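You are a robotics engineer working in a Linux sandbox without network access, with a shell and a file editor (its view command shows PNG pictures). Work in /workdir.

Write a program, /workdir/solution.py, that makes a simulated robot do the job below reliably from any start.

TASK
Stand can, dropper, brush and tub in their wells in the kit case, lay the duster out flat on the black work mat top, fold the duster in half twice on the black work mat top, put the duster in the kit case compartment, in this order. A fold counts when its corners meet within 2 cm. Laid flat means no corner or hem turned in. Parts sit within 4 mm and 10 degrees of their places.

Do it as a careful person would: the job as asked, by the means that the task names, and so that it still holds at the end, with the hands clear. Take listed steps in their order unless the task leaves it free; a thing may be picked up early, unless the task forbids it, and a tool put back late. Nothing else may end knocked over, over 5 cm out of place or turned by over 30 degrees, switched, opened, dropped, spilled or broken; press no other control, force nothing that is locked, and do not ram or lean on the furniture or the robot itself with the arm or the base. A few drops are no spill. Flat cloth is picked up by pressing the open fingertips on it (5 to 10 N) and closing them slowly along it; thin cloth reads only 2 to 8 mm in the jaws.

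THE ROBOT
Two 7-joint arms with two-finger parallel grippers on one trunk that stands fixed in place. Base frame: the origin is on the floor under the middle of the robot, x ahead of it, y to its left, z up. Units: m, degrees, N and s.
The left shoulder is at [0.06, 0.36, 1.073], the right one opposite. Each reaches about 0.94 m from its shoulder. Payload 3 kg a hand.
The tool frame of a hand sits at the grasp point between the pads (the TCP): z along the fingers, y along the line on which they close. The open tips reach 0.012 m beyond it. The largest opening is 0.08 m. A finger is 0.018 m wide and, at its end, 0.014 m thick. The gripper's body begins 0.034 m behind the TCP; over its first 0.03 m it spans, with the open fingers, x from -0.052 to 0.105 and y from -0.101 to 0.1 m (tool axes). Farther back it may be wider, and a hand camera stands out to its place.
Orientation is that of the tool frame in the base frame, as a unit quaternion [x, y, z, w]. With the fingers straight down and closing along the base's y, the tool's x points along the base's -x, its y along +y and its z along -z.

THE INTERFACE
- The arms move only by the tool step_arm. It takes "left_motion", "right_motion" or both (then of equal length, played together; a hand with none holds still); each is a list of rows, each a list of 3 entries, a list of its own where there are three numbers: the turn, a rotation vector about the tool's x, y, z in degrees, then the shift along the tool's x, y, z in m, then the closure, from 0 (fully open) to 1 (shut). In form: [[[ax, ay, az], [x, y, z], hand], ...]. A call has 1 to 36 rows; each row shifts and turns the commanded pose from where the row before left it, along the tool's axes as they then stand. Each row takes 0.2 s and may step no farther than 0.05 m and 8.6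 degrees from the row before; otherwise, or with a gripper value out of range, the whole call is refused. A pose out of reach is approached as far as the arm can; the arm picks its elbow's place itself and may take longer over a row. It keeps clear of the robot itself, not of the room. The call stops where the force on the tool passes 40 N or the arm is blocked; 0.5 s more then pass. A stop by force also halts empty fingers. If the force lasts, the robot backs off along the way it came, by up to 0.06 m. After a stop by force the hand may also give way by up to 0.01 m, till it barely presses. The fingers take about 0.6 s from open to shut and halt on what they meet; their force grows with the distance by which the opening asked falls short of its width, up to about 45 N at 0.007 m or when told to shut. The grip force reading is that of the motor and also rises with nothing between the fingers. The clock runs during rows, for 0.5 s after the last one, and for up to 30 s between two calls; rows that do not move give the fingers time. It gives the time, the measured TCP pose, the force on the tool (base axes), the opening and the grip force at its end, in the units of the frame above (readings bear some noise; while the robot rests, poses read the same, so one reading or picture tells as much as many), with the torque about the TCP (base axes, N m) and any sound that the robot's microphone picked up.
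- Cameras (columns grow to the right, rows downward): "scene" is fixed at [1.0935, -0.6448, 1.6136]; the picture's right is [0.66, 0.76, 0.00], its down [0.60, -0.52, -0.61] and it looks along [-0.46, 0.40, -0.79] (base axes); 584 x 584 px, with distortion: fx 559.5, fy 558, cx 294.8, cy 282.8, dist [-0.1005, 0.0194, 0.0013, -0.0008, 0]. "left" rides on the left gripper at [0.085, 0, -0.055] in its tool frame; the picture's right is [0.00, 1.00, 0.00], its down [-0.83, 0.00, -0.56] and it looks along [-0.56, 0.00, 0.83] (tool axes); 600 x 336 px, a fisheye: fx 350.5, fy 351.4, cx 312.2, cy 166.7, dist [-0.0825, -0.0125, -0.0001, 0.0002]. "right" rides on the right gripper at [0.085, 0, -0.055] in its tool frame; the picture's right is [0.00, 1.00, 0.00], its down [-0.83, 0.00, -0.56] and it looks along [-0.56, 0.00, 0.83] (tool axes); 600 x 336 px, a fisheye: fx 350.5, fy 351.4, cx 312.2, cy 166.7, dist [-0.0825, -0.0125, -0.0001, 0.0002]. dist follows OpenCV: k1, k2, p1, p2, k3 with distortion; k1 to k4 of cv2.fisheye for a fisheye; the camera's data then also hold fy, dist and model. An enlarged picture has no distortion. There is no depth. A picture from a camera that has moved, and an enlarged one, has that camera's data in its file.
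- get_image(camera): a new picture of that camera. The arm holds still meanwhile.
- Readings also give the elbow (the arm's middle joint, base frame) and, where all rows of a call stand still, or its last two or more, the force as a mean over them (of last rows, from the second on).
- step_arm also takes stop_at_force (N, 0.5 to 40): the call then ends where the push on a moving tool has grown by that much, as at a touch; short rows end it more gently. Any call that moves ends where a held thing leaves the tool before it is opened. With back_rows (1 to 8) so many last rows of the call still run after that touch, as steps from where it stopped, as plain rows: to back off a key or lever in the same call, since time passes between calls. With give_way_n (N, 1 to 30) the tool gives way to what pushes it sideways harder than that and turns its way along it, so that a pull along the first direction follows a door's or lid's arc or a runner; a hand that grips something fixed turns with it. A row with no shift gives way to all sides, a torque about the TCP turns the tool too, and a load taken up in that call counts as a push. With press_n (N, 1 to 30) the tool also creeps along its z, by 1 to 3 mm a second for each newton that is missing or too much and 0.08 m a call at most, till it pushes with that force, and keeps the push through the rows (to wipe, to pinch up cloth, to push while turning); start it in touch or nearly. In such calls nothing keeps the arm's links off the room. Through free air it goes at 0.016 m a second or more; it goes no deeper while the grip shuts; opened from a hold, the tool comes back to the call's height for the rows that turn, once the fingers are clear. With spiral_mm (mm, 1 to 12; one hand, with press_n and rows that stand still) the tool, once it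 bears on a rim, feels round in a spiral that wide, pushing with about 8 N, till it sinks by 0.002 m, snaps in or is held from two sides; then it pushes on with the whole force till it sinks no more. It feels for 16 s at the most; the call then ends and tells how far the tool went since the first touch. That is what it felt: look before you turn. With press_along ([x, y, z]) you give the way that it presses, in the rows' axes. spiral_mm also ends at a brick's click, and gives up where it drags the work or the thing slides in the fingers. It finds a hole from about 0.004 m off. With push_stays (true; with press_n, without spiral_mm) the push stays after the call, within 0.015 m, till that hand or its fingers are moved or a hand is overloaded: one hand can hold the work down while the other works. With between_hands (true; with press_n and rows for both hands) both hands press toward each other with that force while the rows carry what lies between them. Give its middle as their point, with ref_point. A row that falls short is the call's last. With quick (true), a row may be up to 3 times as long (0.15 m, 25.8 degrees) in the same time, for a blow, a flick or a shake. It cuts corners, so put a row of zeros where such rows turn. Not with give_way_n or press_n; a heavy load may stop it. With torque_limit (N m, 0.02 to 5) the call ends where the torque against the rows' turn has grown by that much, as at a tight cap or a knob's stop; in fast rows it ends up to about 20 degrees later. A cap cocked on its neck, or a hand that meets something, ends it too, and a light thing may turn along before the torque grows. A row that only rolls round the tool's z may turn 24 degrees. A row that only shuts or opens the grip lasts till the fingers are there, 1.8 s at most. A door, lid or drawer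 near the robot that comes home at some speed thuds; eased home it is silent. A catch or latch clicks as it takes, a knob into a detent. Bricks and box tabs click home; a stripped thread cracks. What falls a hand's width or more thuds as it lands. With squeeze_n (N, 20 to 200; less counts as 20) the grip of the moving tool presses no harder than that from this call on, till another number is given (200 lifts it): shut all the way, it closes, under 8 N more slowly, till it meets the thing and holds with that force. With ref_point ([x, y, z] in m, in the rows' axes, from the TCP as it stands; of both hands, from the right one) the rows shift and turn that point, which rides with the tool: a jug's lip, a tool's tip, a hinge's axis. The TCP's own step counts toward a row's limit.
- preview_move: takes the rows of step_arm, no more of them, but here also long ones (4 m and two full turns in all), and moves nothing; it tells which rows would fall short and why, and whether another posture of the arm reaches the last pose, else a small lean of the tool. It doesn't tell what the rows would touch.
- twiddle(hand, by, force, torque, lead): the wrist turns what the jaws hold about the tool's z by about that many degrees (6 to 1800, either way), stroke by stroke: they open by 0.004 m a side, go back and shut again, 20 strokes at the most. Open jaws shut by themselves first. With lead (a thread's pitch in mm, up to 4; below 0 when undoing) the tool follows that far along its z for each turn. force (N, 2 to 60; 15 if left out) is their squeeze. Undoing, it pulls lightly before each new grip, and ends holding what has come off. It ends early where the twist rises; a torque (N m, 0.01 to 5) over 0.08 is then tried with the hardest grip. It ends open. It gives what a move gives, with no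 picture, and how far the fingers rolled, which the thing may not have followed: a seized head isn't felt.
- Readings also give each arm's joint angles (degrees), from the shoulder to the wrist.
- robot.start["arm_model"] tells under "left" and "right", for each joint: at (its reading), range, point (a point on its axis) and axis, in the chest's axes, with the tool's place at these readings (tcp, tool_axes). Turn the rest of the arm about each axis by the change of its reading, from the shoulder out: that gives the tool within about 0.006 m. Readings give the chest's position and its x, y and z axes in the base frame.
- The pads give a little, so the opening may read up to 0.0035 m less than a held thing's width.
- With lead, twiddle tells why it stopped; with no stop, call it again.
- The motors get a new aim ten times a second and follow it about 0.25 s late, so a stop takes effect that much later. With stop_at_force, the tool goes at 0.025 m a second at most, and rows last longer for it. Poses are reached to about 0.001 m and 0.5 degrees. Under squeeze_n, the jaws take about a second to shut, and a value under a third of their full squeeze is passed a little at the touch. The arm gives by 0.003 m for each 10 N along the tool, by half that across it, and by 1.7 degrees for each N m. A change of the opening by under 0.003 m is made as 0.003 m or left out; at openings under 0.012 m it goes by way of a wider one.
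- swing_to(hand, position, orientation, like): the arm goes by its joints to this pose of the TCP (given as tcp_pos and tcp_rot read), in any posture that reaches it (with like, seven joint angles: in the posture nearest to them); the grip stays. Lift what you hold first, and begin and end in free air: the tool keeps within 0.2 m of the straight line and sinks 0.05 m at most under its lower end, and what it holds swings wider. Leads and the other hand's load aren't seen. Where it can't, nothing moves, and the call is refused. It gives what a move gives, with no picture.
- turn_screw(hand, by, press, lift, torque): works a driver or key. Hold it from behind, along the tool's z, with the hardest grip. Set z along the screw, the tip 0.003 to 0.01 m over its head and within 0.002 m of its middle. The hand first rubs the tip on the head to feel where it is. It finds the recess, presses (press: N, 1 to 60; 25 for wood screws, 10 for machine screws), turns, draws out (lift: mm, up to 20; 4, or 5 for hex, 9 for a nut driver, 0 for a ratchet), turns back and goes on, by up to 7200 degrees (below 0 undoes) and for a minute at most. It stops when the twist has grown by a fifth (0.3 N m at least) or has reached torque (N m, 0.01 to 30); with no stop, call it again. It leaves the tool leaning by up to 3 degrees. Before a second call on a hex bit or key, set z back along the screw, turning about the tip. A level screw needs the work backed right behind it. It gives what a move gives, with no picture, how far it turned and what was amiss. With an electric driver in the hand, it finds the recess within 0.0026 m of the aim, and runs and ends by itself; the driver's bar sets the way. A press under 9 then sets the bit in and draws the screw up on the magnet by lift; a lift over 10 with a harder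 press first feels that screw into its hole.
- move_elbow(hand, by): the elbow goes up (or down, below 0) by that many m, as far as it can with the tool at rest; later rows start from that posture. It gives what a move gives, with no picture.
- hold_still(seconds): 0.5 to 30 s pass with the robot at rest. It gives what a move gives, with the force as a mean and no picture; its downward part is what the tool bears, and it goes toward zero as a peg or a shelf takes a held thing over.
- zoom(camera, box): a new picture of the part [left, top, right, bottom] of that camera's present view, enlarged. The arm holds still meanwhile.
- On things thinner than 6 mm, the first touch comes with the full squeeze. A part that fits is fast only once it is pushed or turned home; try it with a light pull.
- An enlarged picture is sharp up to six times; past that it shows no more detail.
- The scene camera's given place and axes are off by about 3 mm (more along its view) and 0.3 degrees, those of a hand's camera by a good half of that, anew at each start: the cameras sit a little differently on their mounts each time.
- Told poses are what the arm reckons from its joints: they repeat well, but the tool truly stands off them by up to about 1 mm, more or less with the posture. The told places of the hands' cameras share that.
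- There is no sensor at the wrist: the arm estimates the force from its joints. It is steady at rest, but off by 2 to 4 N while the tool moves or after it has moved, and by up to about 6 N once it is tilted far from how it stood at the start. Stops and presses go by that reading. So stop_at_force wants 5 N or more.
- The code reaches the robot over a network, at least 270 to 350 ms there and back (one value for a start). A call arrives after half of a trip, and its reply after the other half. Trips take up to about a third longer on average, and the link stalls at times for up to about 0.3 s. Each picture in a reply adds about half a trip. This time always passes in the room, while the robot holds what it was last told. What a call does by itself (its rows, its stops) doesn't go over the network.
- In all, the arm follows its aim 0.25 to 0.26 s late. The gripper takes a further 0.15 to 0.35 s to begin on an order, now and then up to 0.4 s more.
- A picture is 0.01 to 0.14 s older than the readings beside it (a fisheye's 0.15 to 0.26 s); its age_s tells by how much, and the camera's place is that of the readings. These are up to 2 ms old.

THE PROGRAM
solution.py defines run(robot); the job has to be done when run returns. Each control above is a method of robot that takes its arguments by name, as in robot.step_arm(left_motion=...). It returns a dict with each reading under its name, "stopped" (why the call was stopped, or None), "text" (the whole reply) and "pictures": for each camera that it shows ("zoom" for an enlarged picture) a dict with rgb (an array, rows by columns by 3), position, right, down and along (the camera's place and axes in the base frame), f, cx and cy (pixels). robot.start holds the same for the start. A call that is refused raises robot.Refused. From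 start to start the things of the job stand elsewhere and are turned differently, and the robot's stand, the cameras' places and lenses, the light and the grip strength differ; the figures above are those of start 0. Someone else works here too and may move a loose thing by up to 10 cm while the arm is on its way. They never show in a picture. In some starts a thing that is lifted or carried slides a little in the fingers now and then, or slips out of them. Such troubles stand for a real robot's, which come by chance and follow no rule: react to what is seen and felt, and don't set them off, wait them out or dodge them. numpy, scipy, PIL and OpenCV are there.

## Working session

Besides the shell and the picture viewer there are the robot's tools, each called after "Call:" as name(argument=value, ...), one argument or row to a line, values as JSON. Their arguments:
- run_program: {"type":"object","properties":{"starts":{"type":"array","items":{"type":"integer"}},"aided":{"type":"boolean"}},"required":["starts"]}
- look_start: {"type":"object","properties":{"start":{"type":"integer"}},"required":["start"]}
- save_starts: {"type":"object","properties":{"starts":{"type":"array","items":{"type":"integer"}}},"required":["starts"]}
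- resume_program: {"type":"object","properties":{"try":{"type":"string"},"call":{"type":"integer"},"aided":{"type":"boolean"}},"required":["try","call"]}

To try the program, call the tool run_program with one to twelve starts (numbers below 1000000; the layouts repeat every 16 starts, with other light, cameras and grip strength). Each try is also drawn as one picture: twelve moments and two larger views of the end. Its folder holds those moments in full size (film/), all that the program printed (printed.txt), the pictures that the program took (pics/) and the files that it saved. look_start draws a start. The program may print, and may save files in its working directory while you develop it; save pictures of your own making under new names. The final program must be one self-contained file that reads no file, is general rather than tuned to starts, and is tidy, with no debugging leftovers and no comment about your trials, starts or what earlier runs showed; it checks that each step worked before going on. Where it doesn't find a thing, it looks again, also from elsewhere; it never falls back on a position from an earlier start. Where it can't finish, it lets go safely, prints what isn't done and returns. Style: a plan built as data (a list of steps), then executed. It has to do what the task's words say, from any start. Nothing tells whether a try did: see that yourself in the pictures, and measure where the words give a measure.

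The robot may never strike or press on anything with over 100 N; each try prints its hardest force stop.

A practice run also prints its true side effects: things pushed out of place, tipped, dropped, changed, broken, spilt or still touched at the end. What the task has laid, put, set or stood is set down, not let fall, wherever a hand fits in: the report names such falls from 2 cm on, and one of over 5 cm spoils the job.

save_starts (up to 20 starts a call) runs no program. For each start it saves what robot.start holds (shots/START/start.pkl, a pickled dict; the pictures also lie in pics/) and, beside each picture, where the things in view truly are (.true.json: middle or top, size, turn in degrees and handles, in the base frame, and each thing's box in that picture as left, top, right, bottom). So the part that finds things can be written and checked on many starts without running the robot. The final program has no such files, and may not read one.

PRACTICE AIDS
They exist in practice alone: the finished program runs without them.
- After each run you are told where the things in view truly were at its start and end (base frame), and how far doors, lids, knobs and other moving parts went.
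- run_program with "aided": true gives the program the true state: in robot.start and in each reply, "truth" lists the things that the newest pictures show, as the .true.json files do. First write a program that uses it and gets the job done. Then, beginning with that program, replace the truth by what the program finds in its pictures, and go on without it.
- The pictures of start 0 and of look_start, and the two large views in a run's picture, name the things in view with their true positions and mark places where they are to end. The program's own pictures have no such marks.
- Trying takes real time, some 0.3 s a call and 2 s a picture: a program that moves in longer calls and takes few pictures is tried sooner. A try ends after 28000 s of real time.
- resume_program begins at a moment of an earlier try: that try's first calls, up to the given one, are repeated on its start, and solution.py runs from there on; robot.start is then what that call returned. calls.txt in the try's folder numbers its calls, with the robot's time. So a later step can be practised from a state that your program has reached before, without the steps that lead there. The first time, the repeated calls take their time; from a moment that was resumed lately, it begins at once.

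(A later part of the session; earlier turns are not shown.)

Call:
run_program(
  starts=[256,257,258,259,260,261,262,263,264,265,266,267],
  aided=true,
)

```text
start 256: the program ran to its end; ended at 743 s after 302 calls; force stops 1, the hardest at 40 N; side effects: none; picture: runs/101_start256/film.png
truly, at the start (base frame, m): spray can middle [0.677, -0.42, 0.794], turned 55.0 degrees; oil dropper middle [0.837, -0.4, 0.777], turned 15.0 degrees; dusting brush middle [0.759, -0.408, 0.785], turned 17.0 degrees; swab tub middle [0.906, -0.482, 0.779], turned 120.0 degrees; duster middle [0.677, 0.079, 0.756], its own corners [[0.595, 0.172, 0.746], [0.572, -0.01, 0.745], [0.782, -0.013, 0.745], [0.787, 0.168, 0.745]], 54% lying open; black work mat top top [0.73, -0.195, 0.742], turned -90.0 degrees; kit case compartment top [0.675, -0.567, 0.744], turned -90.0 degrees; rag dish middle [0.68, 0.079, 0.751], turned -91.0 degrees; new battery middle [0.62, 0.238, 0.771], turned -82.0 degrees
truly, at the end (base frame, m): spray can middle [0.8, -0.498, 0.798], turned 55.0 degrees; oil dropper middle [0.8, -0.542, 0.781], turned 67.0 degrees; dusting brush middle [0.8, -0.584, 0.789], turned 67.0 degrees; swab tub middle [0.799, -0.638, 0.783], turned -169.0 degrees; duster middle [0.682, -0.187, 0.747], its own corners [[0.788, -0.093, 0.743], [0.693, -0.316, 0.743], [0.71, -0.32, 0.745], [0.772, -0.095, 0.758]], 47% lying open; black work mat top top [0.73, -0.195, 0.742], turned -90.0 degrees; kit case compartment top [0.675, -0.568, 0.744], turned -90.0 degrees; thick lens middle [0.718, 0.31, 0.85], turned -90.0 degrees; reflector cup middle [0.718, 0.31, 0.833], turned -90.0 degrees; kit case middle [0.71, -0.569, 0.757], turned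 -90.0 degrees; lantern head middle [0.718, 0.31, 0.825], turned -90.0 degrees; new battery middle [0.62, 0.238, 0.771], turned -82.0 degrees; lantern body middle [0.718, 0.31, 0.769], turned -90.0 degrees
lay the duster flat: it does not look right
open the duster out on the mat: the left hand has pinched 0.0 mm of cloth
open the duster out on the mat: the left hand has pinched 0.0 mm of cloth
lay the duster flat: it does not look right
lay the duster flat: it does not look right
fold the duster again: the strip was not pinched on its middle line
fold the duster again: the duster's rim is not where it was
fold the duster again: the duster's rim is not where it was
fold the duster again: the duster's rim is not where it was
fold the duster again: the duster's rim is not where it was
fold the duster again: the duster's rim is not where it was
fold the duster again: the duster's rim is not where it was
not done: fold the duster again; put the duster in the compartment
f1 [-14,-11][3,-2] w3.0/2.5 S[10,7,214] f1 [-14,-7][17,2] f1 [-14,-7][17,2] f1 [-14,-7][17,2] f1 [-14,-7][17,2] f1 [-14,-7][17,2] f1 [-14,-7][17,2] f1 [-14,-7][17,2]

start 257: the program ran to its end; ended at 585 s after 304 calls; force stops 0; side effects: none; picture: runs/101_start257/film.png
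truly, at the start (base frame, m): spray can middle [0.773, -0.356, 0.794], turned -177.0 degrees; oil dropper middle [0.687, -0.364, 0.777], turned 154.0 degrees; dusting brush middle [0.614, -0.33, 0.786], turned 77.0 degrees; swab tub middle [0.942, -0.356, 0.779], turned -161.0 degrees; duster middle [0.738, 0.13, 0.756], its own corners [[0.653, 0.221, 0.746], [0.634, 0.039, 0.745], [0.844, 0.04, 0.745], [0.845, 0.221, 0.745]], 54% lying open; black work mat top top [0.78, -0.145, 0.742], turned -90.0 degrees; kit case compartment top [0.725, -0.517, 0.744], turned -90.0 degrees; new battery middle [0.67, 0.288, 0.771], turned -82.0 degrees; rag dish middle [0.74, 0.13, 0.751], turned -90.0 degrees; sponge middle [0.25, -0.67, 0.776]
truly, at the end (base frame, m): spray can middle [0.849, -0.443, 0.798], turned -177.0 degrees; oil dropper middle [0.849, -0.488, 0.781], turned 133.0 degrees; dusting brush middle [0.849, -0.529, 0.789], turned 117.0 degrees; swab tub middle [0.994, -0.35, 0.779], turned -160.0 degrees; duster middle [0.738, 0.13, 0.756], its own corners [[0.653, 0.221, 0.746], [0.634, 0.039, 0.745], [0.844, 0.04, 0.745], [0.845, 0.221, 0.745]], 54% lying open; black work mat top top [0.78, -0.145, 0.742], turned -90.0 degrees; kit case compartment top [0.725, -0.516, 0.744], turned -90.0 degrees; thick lens middle [0.768, 0.36, 0.85], turned -90.0 degrees; reflector cup middle [0.768, 0.36, 0.833], turned -90.0 degrees; new battery middle [0.67, 0.288, 0.771], turned -82.0 degrees; lantern head middle [0.768, 0.36, 0.825], turned -90.0 degrees; kit case middle [0.76, -0.516, 0.757], turned -90.0 degrees; sponge middle [0.25, -0.67, 0.776]; lantern body middle [0.768, 0.36, 0.769], turned -90.0 degrees
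stand the tub in its well: the tub is not in the jaws
stand the tub in its well: there is no room to take the tub
stand the tub in its well: there is no room to take the tub
stand the tub in its well: there is no room to take the tub
stand the tub in its well: there is no room to take the tub
stand the tub in its well: there is no room to take the tub
stand the tub in its well: there is no room to take the tub
stand the tub in its well: there is no room to take the tub
stand the tub in its well: there is no room to take the tub
stand the tub in its well: there is no room to take the tub
stand the tub in its well: there is no room to take the tub
stand the tub in its well: there is no room to take the tub
stand the tub in its well: there is no room to take the tub
stand the tub in its well: there is no room to take the tub
stand the tub in its well: there is no room to take the tub
stand the tub in its well: there is no room to take the tub
not done: stand the tub in its well; open the duster out on the mat; lay the duster flat; fold the duster once; fold the duster again; put the duster in the compartment

start 258: the program ran to its end; ended at 357 s after 164 calls; force stops 0; side effects: none; picture: runs/101_start258/film.png
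truly, at the start (base frame, m): spray can middle [0.912, -0.381, 0.794], turned 56.0 degrees; oil dropper middle [0.584, -0.354, 0.777], turned -126.0 degrees; dusting brush middle [0.648, -0.38, 0.785], turned 71.0 degrees; swab tub middle [0.821, -0.34, 0.779], turned -124.0 degrees; duster middle [0.682, 0.126, 0.756], its own corners [[0.601, 0.22, 0.746], [0.575, 0.038, 0.745], [0.785, 0.032, 0.745], [0.793, 0.213, 0.745]], 53% lying open; black work mat top top [0.73, -0.145, 0.742], turned -90.0 degrees; kit case compartment top [0.675, -0.517, 0.744], turned -90.0 degrees; rag dish middle [0.685, 0.125, 0.751], turned -92.0 degrees; new battery middle [0.62, 0.288, 0.771], turned -82.0 degrees; thick lens middle [0.718, 0.36, 0.85], turned -90.0 degrees; reflector cup middle [0.718, 0.36, 0.833], turned -90.0 degrees; lantern head middle [0.718, 0.36, 0.825], turned -90.0 degrees; lantern body middle [0.718, 0.36, 0.769], turned -90.0 degrees
truly, at the end (base frame, m): spray can middle [0.801, -0.445, 0.798], turned 56.0 degrees; oil dropper middle [0.8, -0.491, 0.781], turned -67.0 degrees; dusting brush middle [0.8, -0.532, 0.789], turned 101.0 degrees; swab tub middle [0.8, -0.585, 0.783], turned -94.0 degrees; duster middle [0.672, -0.515, 0.749], its own corners [[0.751, -0.459, 0.745], [0.731, -0.452, 0.745], [0.723, -0.441, 0.749], [0.731, -0.447, 0.747]], 28% lying open; black work mat top top [0.73, -0.145, 0.742], turned -90.0 degrees; kit case compartment top [0.675, -0.517, 0.744], turned -90.0 degrees; thick lens middle [0.718, 0.36, 0.85], turned -90.0 degrees; reflector cup middle [0.718, 0.36, 0.833], turned -90.0 degrees; lantern head middle [0.718, 0.36, 0.825], turned -90.0 degrees; kit case middle [0.71, -0.517, 0.757], turned -90.0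 degrees; new battery middle [0.62, 0.288, 0.771], turned -82.0 degrees; lantern body middle [0.718, 0.36, 0.769], turned -90.0 degrees; sponge middle [0.2, -0.67, 0.776]
all done
f1 [5,5][7,5] w3.5/4.0 S[2,4,184] 18 f2 18 [[1,2],[-7,5],[1,-11],[6,4]] w11.0 end 34

start 259: the program ran to its end; ended at 473 s after 199 calls; force stops 0; side effects: none; picture: runs/101_start259/film.png
truly, at the start (base frame, m): spray can middle [0.933, -0.355, 0.794], turned -153.0 degrees; oil dropper middle [0.583, -0.359, 0.777], turned -29.0 degrees; dusting brush middle [0.645, -0.38, 0.785], turned -97.0 degrees; swab tub middle [0.722, -0.35, 0.779], turned -81.0 degrees; duster middle [0.676, 0.133, 0.756], its own corners [[0.591, 0.223, 0.746], [0.574, 0.04, 0.745], [0.784, 0.044, 0.745], [0.783, 0.225, 0.745]], 55% lying open; black work mat top top [0.73, -0.145, 0.742], turned -90.0 degrees; kit case compartment top [0.675, -0.517, 0.744], turned -90.0 degrees; rag dish middle [0.679, 0.133, 0.751], turned -89.0 degrees; new battery middle [0.62, 0.288, 0.771], turned -82.0 degrees; thick lens middle [0.718, 0.36, 0.85], turned -90.0 degrees; reflector cup middle [0.718, 0.36, 0.833], turned -90.0 degrees; lantern head middle [0.718, 0.36, 0.825], turned -90.0 degrees; lantern body middle [0.718, 0.36, 0.769], turned -90.0 degrees
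truly, at the end (base frame, m): spray can middle [0.799, -0.446, 0.798], turned -153.0 degrees; oil dropper middle [0.799, -0.491, 0.781], turned 31.0 degrees; dusting brush middle [0.799, -0.532, 0.789], turned -56.0 degrees; swab tub middle [0.799, -0.585, 0.783], turned -41.0 degrees; duster middle [0.668, -0.512, 0.749], its own corners [[0.741, -0.453, 0.745], [0.739, -0.449, 0.745], [0.727, -0.447, 0.747], [0.728, -0.45, 0.748]], 27% lying open; black work mat top top [0.73, -0.145, 0.742], turned -90.0 degrees; kit case compartment top [0.675, -0.517, 0.744], turned -90.0 degrees; thick lens middle [0.718, 0.36, 0.85], turned -90.0 degrees; lantern head middle [0.718, 0.36, 0.825], turned -90.0 degrees; kit case middle [0.71, -0.517, 0.757], turned -90.0 degrees; new battery middle [0.62, 0.288, 0.771], turned -82.0 degrees; lantern body middle [0.718, 0.36, 0.769], turned -90.0 degrees; sponge middle [0.2, -0.67, 0.776]
fold the duster again: the strip was not pinched on its middle line
fold the duster again: the strip was not pinched on its middle line
all done
f1 [10,2][1,-1] w3.2/4.2 S[11,2,180] f1 [5,4][3,-1] w4.0/5.2 S[8,6,154] f1 [7,5][5,-1] w4.0/4.6 S[-1,13,166] 24 f2 24 [[-4,8],[-6,-2],[6,-14],[4,9]] w11.4 end 15

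start 260: the program ran to its end; ended at 345 s after 164 calls; force stops 0; side effects: none; picture: runs/101_start260/film.png
truly, at the start (base frame, m): spray can middle [0.896, -0.428, 0.794], turned 105.0 degrees; oil dropper middle [0.709, -0.367, 0.777], turned 77.0 degrees; dusting brush middle [0.78, -0.343, 0.785], turned 126.0 degrees; swab tub middle [0.847, -0.353, 0.779], turned 93.0 degrees; duster middle [0.672, 0.145, 0.756], its own corners [[0.592, 0.24, 0.746], [0.564, 0.058, 0.745], [0.774, 0.051, 0.745], [0.784, 0.231, 0.745]], 54% lying open; black work mat top top [0.73, -0.145, 0.742], turned -90.0 degrees; kit case compartment top [0.675, -0.517, 0.744], turned -90.0 degrees; rag dish middle [0.674, 0.145, 0.751], turned -92.0 degrees; new battery middle [0.62, 0.288, 0.771], turned -82.0 degrees; thick lens middle [0.718, 0.36, 0.85], turned -90.0 degrees; reflector cup middle [0.718, 0.36, 0.833], turned -90.0 degrees; lantern head middle [0.718, 0.36, 0.825], turned -90.0 degrees; light puck middle [0.718, 0.36, 0.826], turned -90.0 degrees; kit case middle [0.71, -0.517, 0.757], turned -90.0 degrees; lantern body middle [0.718, 0.36, 0.769], turned -90.0 degrees
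truly, at the end (base frame, m): spray can middle [0.799, -0.444, 0.798], turned 116.0 degrees; oil dropper middle [0.8, -0.491, 0.781], turned 147.0 degrees; dusting brush middle [0.8, -0.531, 0.789], turned -164.0 degrees; swab tub middle [0.8, -0.584, 0.783], turned 133.0 degrees; duster middle [0.669, -0.515, 0.749], its own corners [[0.738, -0.452, 0.745], [0.727, -0.449, 0.745], [0.725, -0.451, 0.747], [0.733, -0.451, 0.746]], 27% lying open; black work mat top top [0.73, -0.145, 0.742], turned -90.0 degrees; kit case compartment top [0.675, -0.517, 0.744], turned -90.0 degrees; thick lens middle [0.718, 0.36, 0.85], turned -90.0 degrees; reflector cup middle [0.718, 0.36, 0.833], turned -90.0 degrees; lantern head middle [0.718, 0.36, 0.825], turned -90.0 degrees; light puck middle [0.718, 0.36, 0.826], turned -90.0 degrees; kit case middle [0.71, -0.517, 0.757], turned -90.0 degrees; new battery middle [0.62, 0.288, 0.771], turned -82.0 degrees; lantern body middle [0.718, 0.36, 0.769], turned -90.0 degrees; sponge middle [0.2, -0.67, 0.776]
all done
f1 [3,0][2,2] w3.3/1.9 S[2,5,184] 13 f2 12 [[3,3],[-6,3],[-2,-8],[5,1]] w7.6 end 13

start 261: the program ran to its end; ended at 473 s after 209 calls; force stops 0; side effects: none; picture: runs/101_start261/film.png
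truly, at the start (base frame, m): spray can middle [0.881, -0.376, 0.794], turned 160.0 degrees; oil dropper middle [0.586, -0.354, 0.777], turned 40.0 degrees; dusting brush middle [0.667, -0.329, 0.786], turned -104.0 degrees; swab tub middle [0.732, -0.362, 0.779], turned -95.0 degrees; duster middle [0.668, 0.14, 0.756], its own corners [[0.582, 0.23, 0.746], [0.566, 0.047, 0.745], [0.776, 0.052, 0.745], [0.774, 0.233, 0.745]], 54% lying open; black work mat top top [0.73, -0.145, 0.742], turned -90.0 degrees; kit case compartment top [0.675, -0.517, 0.744], turned -90.0 degrees; rag dish middle [0.67, 0.14, 0.751], turned -89.0 degrees; new battery middle [0.62, 0.288, 0.771], turned -82.0 degrees; thick lens middle [0.718, 0.36, 0.85], turned -90.0 degrees; reflector cup middle [0.718, 0.36, 0.833], turned -90.0 degrees; lantern head middle [0.718, 0.36, 0.825], turned -90.0 degrees; lantern body middle [0.718, 0.36, 0.769], turned -90.0 degrees
truly, at the end (base frame, m): spray can middle [0.8, -0.445, 0.798], turned 159.0 degrees; oil dropper middle [0.799, -0.489, 0.781], turned 100.0 degrees; dusting brush middle [0.8, -0.532, 0.789], turned -177.0 degrees; swab tub middle [0.799, -0.585, 0.783], turned -46.0 degrees; duster middle [0.668, -0.519, 0.748], its own corners [[0.736, -0.454, 0.745], [0.731, -0.453, 0.745], [0.723, -0.451, 0.747], [0.729, -0.454, 0.747]], 27% lying open; black work mat top top [0.73, -0.145, 0.742], turned -90.0 degrees; kit case compartment top [0.675, -0.517, 0.744], turned -90.0 degrees; thick lens middle [0.718, 0.36, 0.85], turned -90.0 degrees; reflector cup middle [0.718, 0.36, 0.833], turned -90.0 degrees; lantern head middle [0.718, 0.36, 0.825], turned -90.0 degrees; kit case middle [0.71, -0.517, 0.757], turned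 -90.0 degrees; new battery middle [0.62, 0.288, 0.771], turned -82.0 degrees; lantern body middle [0.718, 0.36, 0.769], turned -90.0 degrees; sponge middle [0.2, -0.67, 0.776]
stand the brush in its well: stopped in row 6 (right hand): the held thing left the tool
stand the brush in its well: stopped in row 5 (right hand): the held thing left the tool
all done
f1 [8,3][4,1] w3.1/3.8 S[3,1,173] 14 f2 15 [[2,3],[-8,3],[0,-7],[6,1]] w9.4 end 13

start 262: the program ran to its end; ended at 522 s after 210 calls; force stops 0; side effects: none; picture: runs/101_start262/film.png
truly, at the start (base frame, m): spray can middle [0.936, -0.42, 0.794], turned 52.0 degrees; oil dropper middle [0.616, -0.37, 0.777], turned -17.0 degrees; dusting brush middle [0.557, -0.382, 0.785], turned -79.0 degrees; swab tub middle [0.767, -0.352, 0.779], turned 163.0 degrees; duster middle [0.676, 0.137, 0.756], its own corners [[0.582, 0.217, 0.746], [0.584, 0.033, 0.745], [0.793, 0.06, 0.745], [0.772, 0.24, 0.745]], 54% lying open; black work mat top top [0.73, -0.145, 0.742], turned -90.0 degrees; kit case compartment top [0.675, -0.517, 0.744], turned -90.0 degrees; rag dish middle [0.679, 0.137, 0.751], turned -83.0 degrees; new battery middle [0.62, 0.288, 0.771], turned -82.0 degrees
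truly, at the end (base frame, m): spray can middle [0.801, -0.445, 0.798], turned 62.0 degrees; oil dropper middle [0.8, -0.491, 0.781], turned 153.0 degrees; dusting brush middle [0.8, -0.531, 0.789], turned -49.0 degrees; swab tub middle [0.8, -0.584, 0.783], turned -127.0 degrees; duster middle [0.676, -0.521, 0.75], its own corners [[0.749, -0.458, 0.745], [0.746, -0.466, 0.745], [0.733, -0.461, 0.747], [0.742, -0.459, 0.746]], 26% lying open; black work mat top top [0.73, -0.145, 0.742], turned -90.0 degrees; kit case compartment top [0.676, -0.517, 0.744], turned -90.0 degrees; thick lens middle [0.718, 0.36, 0.85], turned -90.0 degrees; lantern head middle [0.718, 0.36, 0.825], turned -90.0 degrees; kit case middle [0.711, -0.517, 0.757], turned -90.0 degrees; new battery middle [0.62, 0.288, 0.771], turned -82.0 degrees; lantern body middle [0.718, 0.36, 0.769], turned -90.0 degrees; sponge middle [0.2, -0.67, 0.776]
fold the duster again: the strip was not pinched on its middle line
fold the duster again: the strip was not pinched on its middle line
fold the duster again: the strip was not pinched on its middle line
all done
f1 [6,2][2,1] w3.6/3.3 S[23,-10,203] f1 [1,10][0,-3] w3.3/4.5 S[5,9,157] f1 [4,6][4,-1] w3.3/4.8 S[5,6,190] f1 [3,5][6,0] w3.6/4.5 S[7,8,187] Bl 27 25 f2 21 [[3,2],[-11,5],[-1,-10],[10,4]] w3.3 end 16

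start 263: the program ran to its end; ended at 412 s after 186 calls; force stops 0; side effects: none; picture: runs/101_start263/film.png
truly, at the start (base frame, m): spray can middle [0.898, -0.437, 0.794], turned -59.0 degrees; oil dropper middle [0.555, -0.325, 0.777], turned 127.0 degrees; dusting brush middle [0.614, -0.372, 0.785], turned -38.0 degrees; swab tub middle [0.821, -0.338, 0.779], turned 123.0 degrees; duster middle [0.67, 0.126, 0.756], its own corners [[0.59, 0.221, 0.746], [0.562, 0.039, 0.745], [0.772, 0.032, 0.745], [0.782, 0.213, 0.745]], 54% lying open; black work mat top top [0.73, -0.145, 0.742], turned -90.0 degrees; kit case compartment top [0.675, -0.517, 0.744], turned -90.0 degrees; rag dish middle [0.672, 0.126, 0.751], turned -92.0 degrees; new battery middle [0.62, 0.288, 0.771], turned -82.0 degrees; thick lens middle [0.718, 0.36, 0.85], turned -90.0 degrees; reflector cup middle [0.718, 0.36, 0.833], turned -90.0 degrees; lantern head middle [0.718, 0.36, 0.825], turned -90.0 degrees; lantern body middle [0.718, 0.36, 0.769], turned -90.0 degrees; scrap tray middle [0.862, 0.26, 0.755], turned -90.0 degrees; kit case middle [0.71, -0.517, 0.757], turned -90.0 degrees
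truly, at the end (base frame, m): spray can middle [0.8, -0.445, 0.798], turned -59.0 degrees; oil dropper middle [0.8, -0.491, 0.781], turned -172.0 degrees; dusting brush middle [0.801, -0.531, 0.789], turned 6.0 degrees; swab tub middle [0.801, -0.586, 0.783], turned 153.0 degrees; duster middle [0.664, -0.518, 0.749], its own corners [[0.73, -0.454, 0.745], [0.717, -0.447, 0.745], [0.711, -0.437, 0.749], [0.715, -0.449, 0.748]], 28% lying open; black work mat top top [0.73, -0.145, 0.742], turned -90.0 degrees; kit case compartment top [0.675, -0.517, 0.744], turned -90.0 degrees; thick lens middle [0.718, 0.36, 0.85], turned -90.0 degrees; reflector cup middle [0.718, 0.36, 0.833], turned -90.0 degrees; lantern head middle [0.718, 0.36, 0.825], turned -90.0 degrees; kit case middle [0.71, -0.517, 0.757], turned -90.0 degrees; new battery middle [0.62, 0.288, 0.771], turned -82.0 degrees; lantern body middle [0.718, 0.36, 0.769], turned -90.0 degrees; sponge middle [0.2, -0.67, 0.776]
all done
f1 [5,4][2,2] w3.1/3.8 S[-1,2,175] 11 f2 10 [[-2,2],[-1,2],[0,-7],[4,2]] w8.6 end 26

start 264: the program ran to its end; ended at 533 s after 241 calls; force stops 0; side effects: none; picture: runs/101_start264/film.png
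truly, at the start (base frame, m): spray can middle [0.843, -0.365, 0.794], turned -91.0 degrees; oil dropper middle [0.934, -0.328, 0.777], turned 92.0 degrees; dusting brush middle [0.694, -0.348, 0.785], turned 26.0 degrees; swab tub middle [0.785, -0.347, 0.779], turned -89.0 degrees; duster middle [0.676, 0.14, 0.756], its own corners [[0.595, 0.234, 0.746], [0.568, 0.053, 0.745], [0.778, 0.045, 0.745], [0.787, 0.226, 0.745]], 54% lying open; black work mat top top [0.73, -0.145, 0.742], turned -90.0 degrees; kit case compartment top [0.675, -0.517, 0.744], turned -90.0 degrees; rag dish middle [0.678, 0.139, 0.751], turned -92.0 degrees; new battery middle [0.62, 0.288, 0.771], turned -82.0 degrees; thick lens middle [0.718, 0.36, 0.85], turned -90.0 degrees; reflector cup middle [0.718, 0.36, 0.833], turned -90.0 degrees; lantern head middle [0.718, 0.36, 0.825], turned -90.0 degrees; kit case middle [0.71, -0.517, 0.757], turned -90.0 degrees; lantern body middle [0.718, 0.36, 0.769], turned -90.0 degrees; scrap tray middle [0.862, 0.26, 0.755], turned -90.0 degrees
truly, at the end (base frame, m): spray can middle [0.799, -0.445, 0.798], turned -91.0 degrees; oil dropper middle [0.799, -0.491, 0.781], turned 172.0 degrees; dusting brush middle [0.8, -0.531, 0.789], turned -74.0 degrees; swab tub middle [0.799, -0.585, 0.783], turned -53.0 degrees; duster middle [0.671, -0.511, 0.749], its own corners [[0.74, -0.449, 0.745], [0.726, -0.444, 0.745], [0.72, -0.432, 0.75], [0.731, -0.447, 0.747]], 28% lying open; black work mat top top [0.73, -0.145, 0.742], turned -90.0 degrees; kit case compartment top [0.675, -0.517, 0.744], turned -90.0 degrees; thick lens middle [0.718, 0.36, 0.85], turned -90.0 degrees; lantern head middle [0.718, 0.36, 0.825], turned -90.0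 degrees; kit case middle [0.71, -0.517, 0.757], turned -90.0 degrees; new battery middle [0.62, 0.288, 0.771], turned -82.0 degrees; lantern body middle [0.718, 0.36, 0.769], turned -90.0 degrees; sponge middle [0.2, -0.67, 0.776]
stand the brush in its well: stopped in row 12 (right hand): the held thing left the tool
stand the brush in its well: stopped in row 5 (right hand): the held thing left the tool
all done
f1 [6,6][6,5] w3.2/4.3 S[0,7,189] 15 f2 15 [[1,2],[-6,4],[-2,-9],[7,2]] w7.9 end 27

start 265: the program ran to its end; ended at 352 s after 164 calls; force stops 0; side effects: none; picture: runs/101_start265/film.png
truly, at the start (base frame, m): spray can middle [0.809, -0.418, 0.794], turned -125.0 degrees; oil dropper middle [0.656, -0.413, 0.777], turned 51.0 degrees; dusting brush middle [0.703, -0.395, 0.785], turned -10.0 degrees; swab tub middle [0.919, -0.41, 0.779], turned 49.0 degrees; duster middle [0.673, 0.102, 0.756], its own corners [[0.594, 0.198, 0.746], [0.564, 0.017, 0.745], [0.774, 0.006, 0.745], [0.786, 0.187, 0.745]], 54% lying open; black work mat top top [0.73, -0.195, 0.742], turned -90.0 degrees; kit case compartment top [0.675, -0.567, 0.744], turned -90.0 degrees; new battery middle [0.62, 0.238, 0.771], turned -82.0 degrees; rag dish middle [0.676, 0.102, 0.751], turned -93.0 degrees; thick lens middle [0.718, 0.31, 0.85], turned -90.0 degrees; reflector cup middle [0.718, 0.31, 0.833], turned -90.0 degrees; lantern head middle [0.718, 0.31, 0.825], turned -90.0 degrees; kit case middle [0.71, -0.567, 0.757], turned -90.0 degrees; lantern body middle [0.718, 0.31, 0.769], turned -90.0 degrees
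truly, at the end (base frame, m): spray can middle [0.8, -0.494, 0.798], turned -125.0 degrees; oil dropper middle [0.799, -0.541, 0.781], turned 111.0 degrees; dusting brush middle [0.799, -0.581, 0.789], turned 31.0 degrees; swab tub middle [0.8, -0.635, 0.783], turned 90.0 degrees; duster middle [0.672, -0.564, 0.748], its own corners [[0.74, -0.504, 0.745], [0.733, -0.495, 0.745], [0.727, -0.493, 0.748], [0.734, -0.501, 0.746]], 28% lying open; black work mat top top [0.73, -0.195, 0.742], turned -90.0 degrees; kit case compartment top [0.675, -0.567, 0.744], turned -90.0 degrees; thick lens middle [0.718, 0.31, 0.85], turned -90.0 degrees; kit case middle [0.71, -0.567, 0.757], turned -90.0 degrees; lantern head middle [0.718, 0.31, 0.825], turned -90.0 degrees; new battery middle [0.62, 0.238, 0.771], turned -82.0 degrees; lantern body middle [0.718, 0.31, 0.769], turned -90.0 degrees
all done
f1 [7,1][3,1] w3.2/3.6 S[3,4,178] 15 f2 15 [[2,3],[-8,3],[-1,-9],[7,3]] w10.0 end 17

start 266: the program ran to its end; ended at 476 s after 208 calls; force stops 0; side effects: none; picture: runs/101_start266/film.png
truly, at the start (base frame, m): spray can middle [0.74, -0.37, 0.794], turned -71.0 degrees; oil dropper middle [0.909, -0.355, 0.777], turned -5.0 degrees; dusting brush middle [0.658, -0.367, 0.785], turned 4.0 degrees; swab tub middle [0.585, -0.333, 0.78], turned -92.0 degrees; duster middle [0.673, 0.13, 0.756], its own corners [[0.594, 0.225, 0.746], [0.565, 0.044, 0.745], [0.775, 0.035, 0.745], [0.786, 0.216, 0.745]], 54% lying open; black work mat top top [0.73, -0.145, 0.742], turned -90.0 degrees; kit case compartment top [0.675, -0.517, 0.744], turned -90.0 degrees; rag dish middle [0.676, 0.13, 0.751], turned -93.0 degrees; new battery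 middle [0.62, 0.288, 0.771], turned -82.0 degrees; thick lens middle [0.718, 0.36, 0.85], turned -90.0 degrees; reflector cup middle [0.718, 0.36, 0.833], turned -90.0 degrees; lantern head middle [0.718, 0.36, 0.825], turned -90.0 degrees; lantern body middle [0.718, 0.36, 0.769], turned -90.0 degrees; scrap tray middle [0.862, 0.26, 0.755], turned -90.0 degrees
truly, at the end (base frame, m): spray can middle [0.801, -0.446, 0.798], turned -71.0 degrees; oil dropper middle [0.8, -0.492, 0.781], turned 56.0 degrees; dusting brush middle [0.799, -0.532, 0.789], turned 44.0 degrees; swab tub middle [0.8, -0.587, 0.783], turned -147.0 degrees; duster middle [0.667, -0.516, 0.748], its own corners [[0.737, -0.452, 0.745], [0.726, -0.449, 0.745], [0.723, -0.446, 0.747], [0.728, -0.451, 0.746]], 27% lying open; black work mat top top [0.73, -0.145, 0.742], turned -90.0 degrees; kit case compartment top [0.675, -0.517, 0.744], turned -90.0 degrees; thick lens middle [0.718, 0.36, 0.85], turned -90.0 degrees; lantern head middle [0.718, 0.36, 0.825], turned -90.0 degrees; kit case middle [0.71, -0.517, 0.757], turned -90.0 degrees; new battery middle [0.62, 0.288, 0.771], turned -82.0 degrees; lantern body middle [0.718, 0.36, 0.769], turned -90.0 degrees; sponge middle [0.2, -0.67, 0.776]
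stand the tub in its well: stopped in row 13 (right hand): the held thing left the tool
all done
f1 [7,1][3,1] w3.4/4.0 S[4,3,188] 14 f2 13 [[1,2],[-5,0],[-1,-7],[5,4]] w3.6 end 15

start 267: the program ran to its end; ended at 496 s after 202 calls; force stops 0; side effects: none; picture: runs/101_start267/film.png
truly, at the start (base frame, m): spray can middle [0.803, -0.343, 0.794], turned 94.0 degrees; oil dropper middle [0.587, -0.369, 0.777], turned 26.0 degrees; dusting brush middle [0.918, -0.423, 0.785], turned -123.0 degrees; swab tub middle [0.673, -0.357, 0.779], turned 119.0 degrees; duster middle [0.677, 0.127, 0.756], its own corners [[0.593, 0.218, 0.746], [0.572, 0.036, 0.745], [0.783, 0.036, 0.745], [0.785, 0.217, 0.745]], 52% lying open; black work mat top top [0.73, -0.145, 0.742], turned -90.0 degrees; kit case compartment top [0.675, -0.517, 0.744], turned -90.0 degrees; kit case middle [0.71, -0.517, 0.757], turned -90.0 degrees; rag dish middle [0.679, 0.127, 0.751], turned -90.0 degrees; new battery middle [0.62, 0.288, 0.771], turned -82.0 degrees
truly, at the end (base frame, m): spray can middle [0.8, -0.447, 0.798], turned 94.0 degrees; oil dropper middle [0.801, -0.491, 0.781], turned 64.0 degrees; dusting brush middle [0.801, -0.533, 0.789], turned -53.0 degrees; swab tub middle [0.801, -0.585, 0.783], turned 158.0 degrees; duster middle [0.673, -0.517, 0.748], its own corners [[0.749, -0.463, 0.746], [0.748, -0.464, 0.745], [0.738, -0.458, 0.747], [0.743, -0.462, 0.747]], 27% lying open; black work mat top top [0.73, -0.145, 0.742], turned -90.0 degrees; kit case compartment top [0.675, -0.518, 0.744], turned -90.0 degrees; thick lens middle [0.718, 0.36, 0.85], turned -90.0 degrees; lantern head middle [0.718, 0.36, 0.825],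 turned -90.0 degrees; kit case middle [0.71, -0.518, 0.757], turned -90.0 degrees; new battery middle [0.62, 0.288, 0.771], turned -82.0 degrees; lantern body middle [0.718, 0.36, 0.769], turned -90.0 degrees; sponge middle [0.2, -0.67, 0.776]
fold the duster again: the strip was not pinched on its middle line
fold the duster again: the strip was not pinched on its middle line
all done
f1 [7,1][2,2] w3.2/3.0 S[5,0,210] f1 [3,5][2,-2] w3.5/4.3 S[8,3,155] f1 [4,3][4,-1] w3.8/4.9 S[3,6,183] 16 f2 17 [[0,3],[-9,2],[2,-7],[8,2]] w7.6 end 12
```

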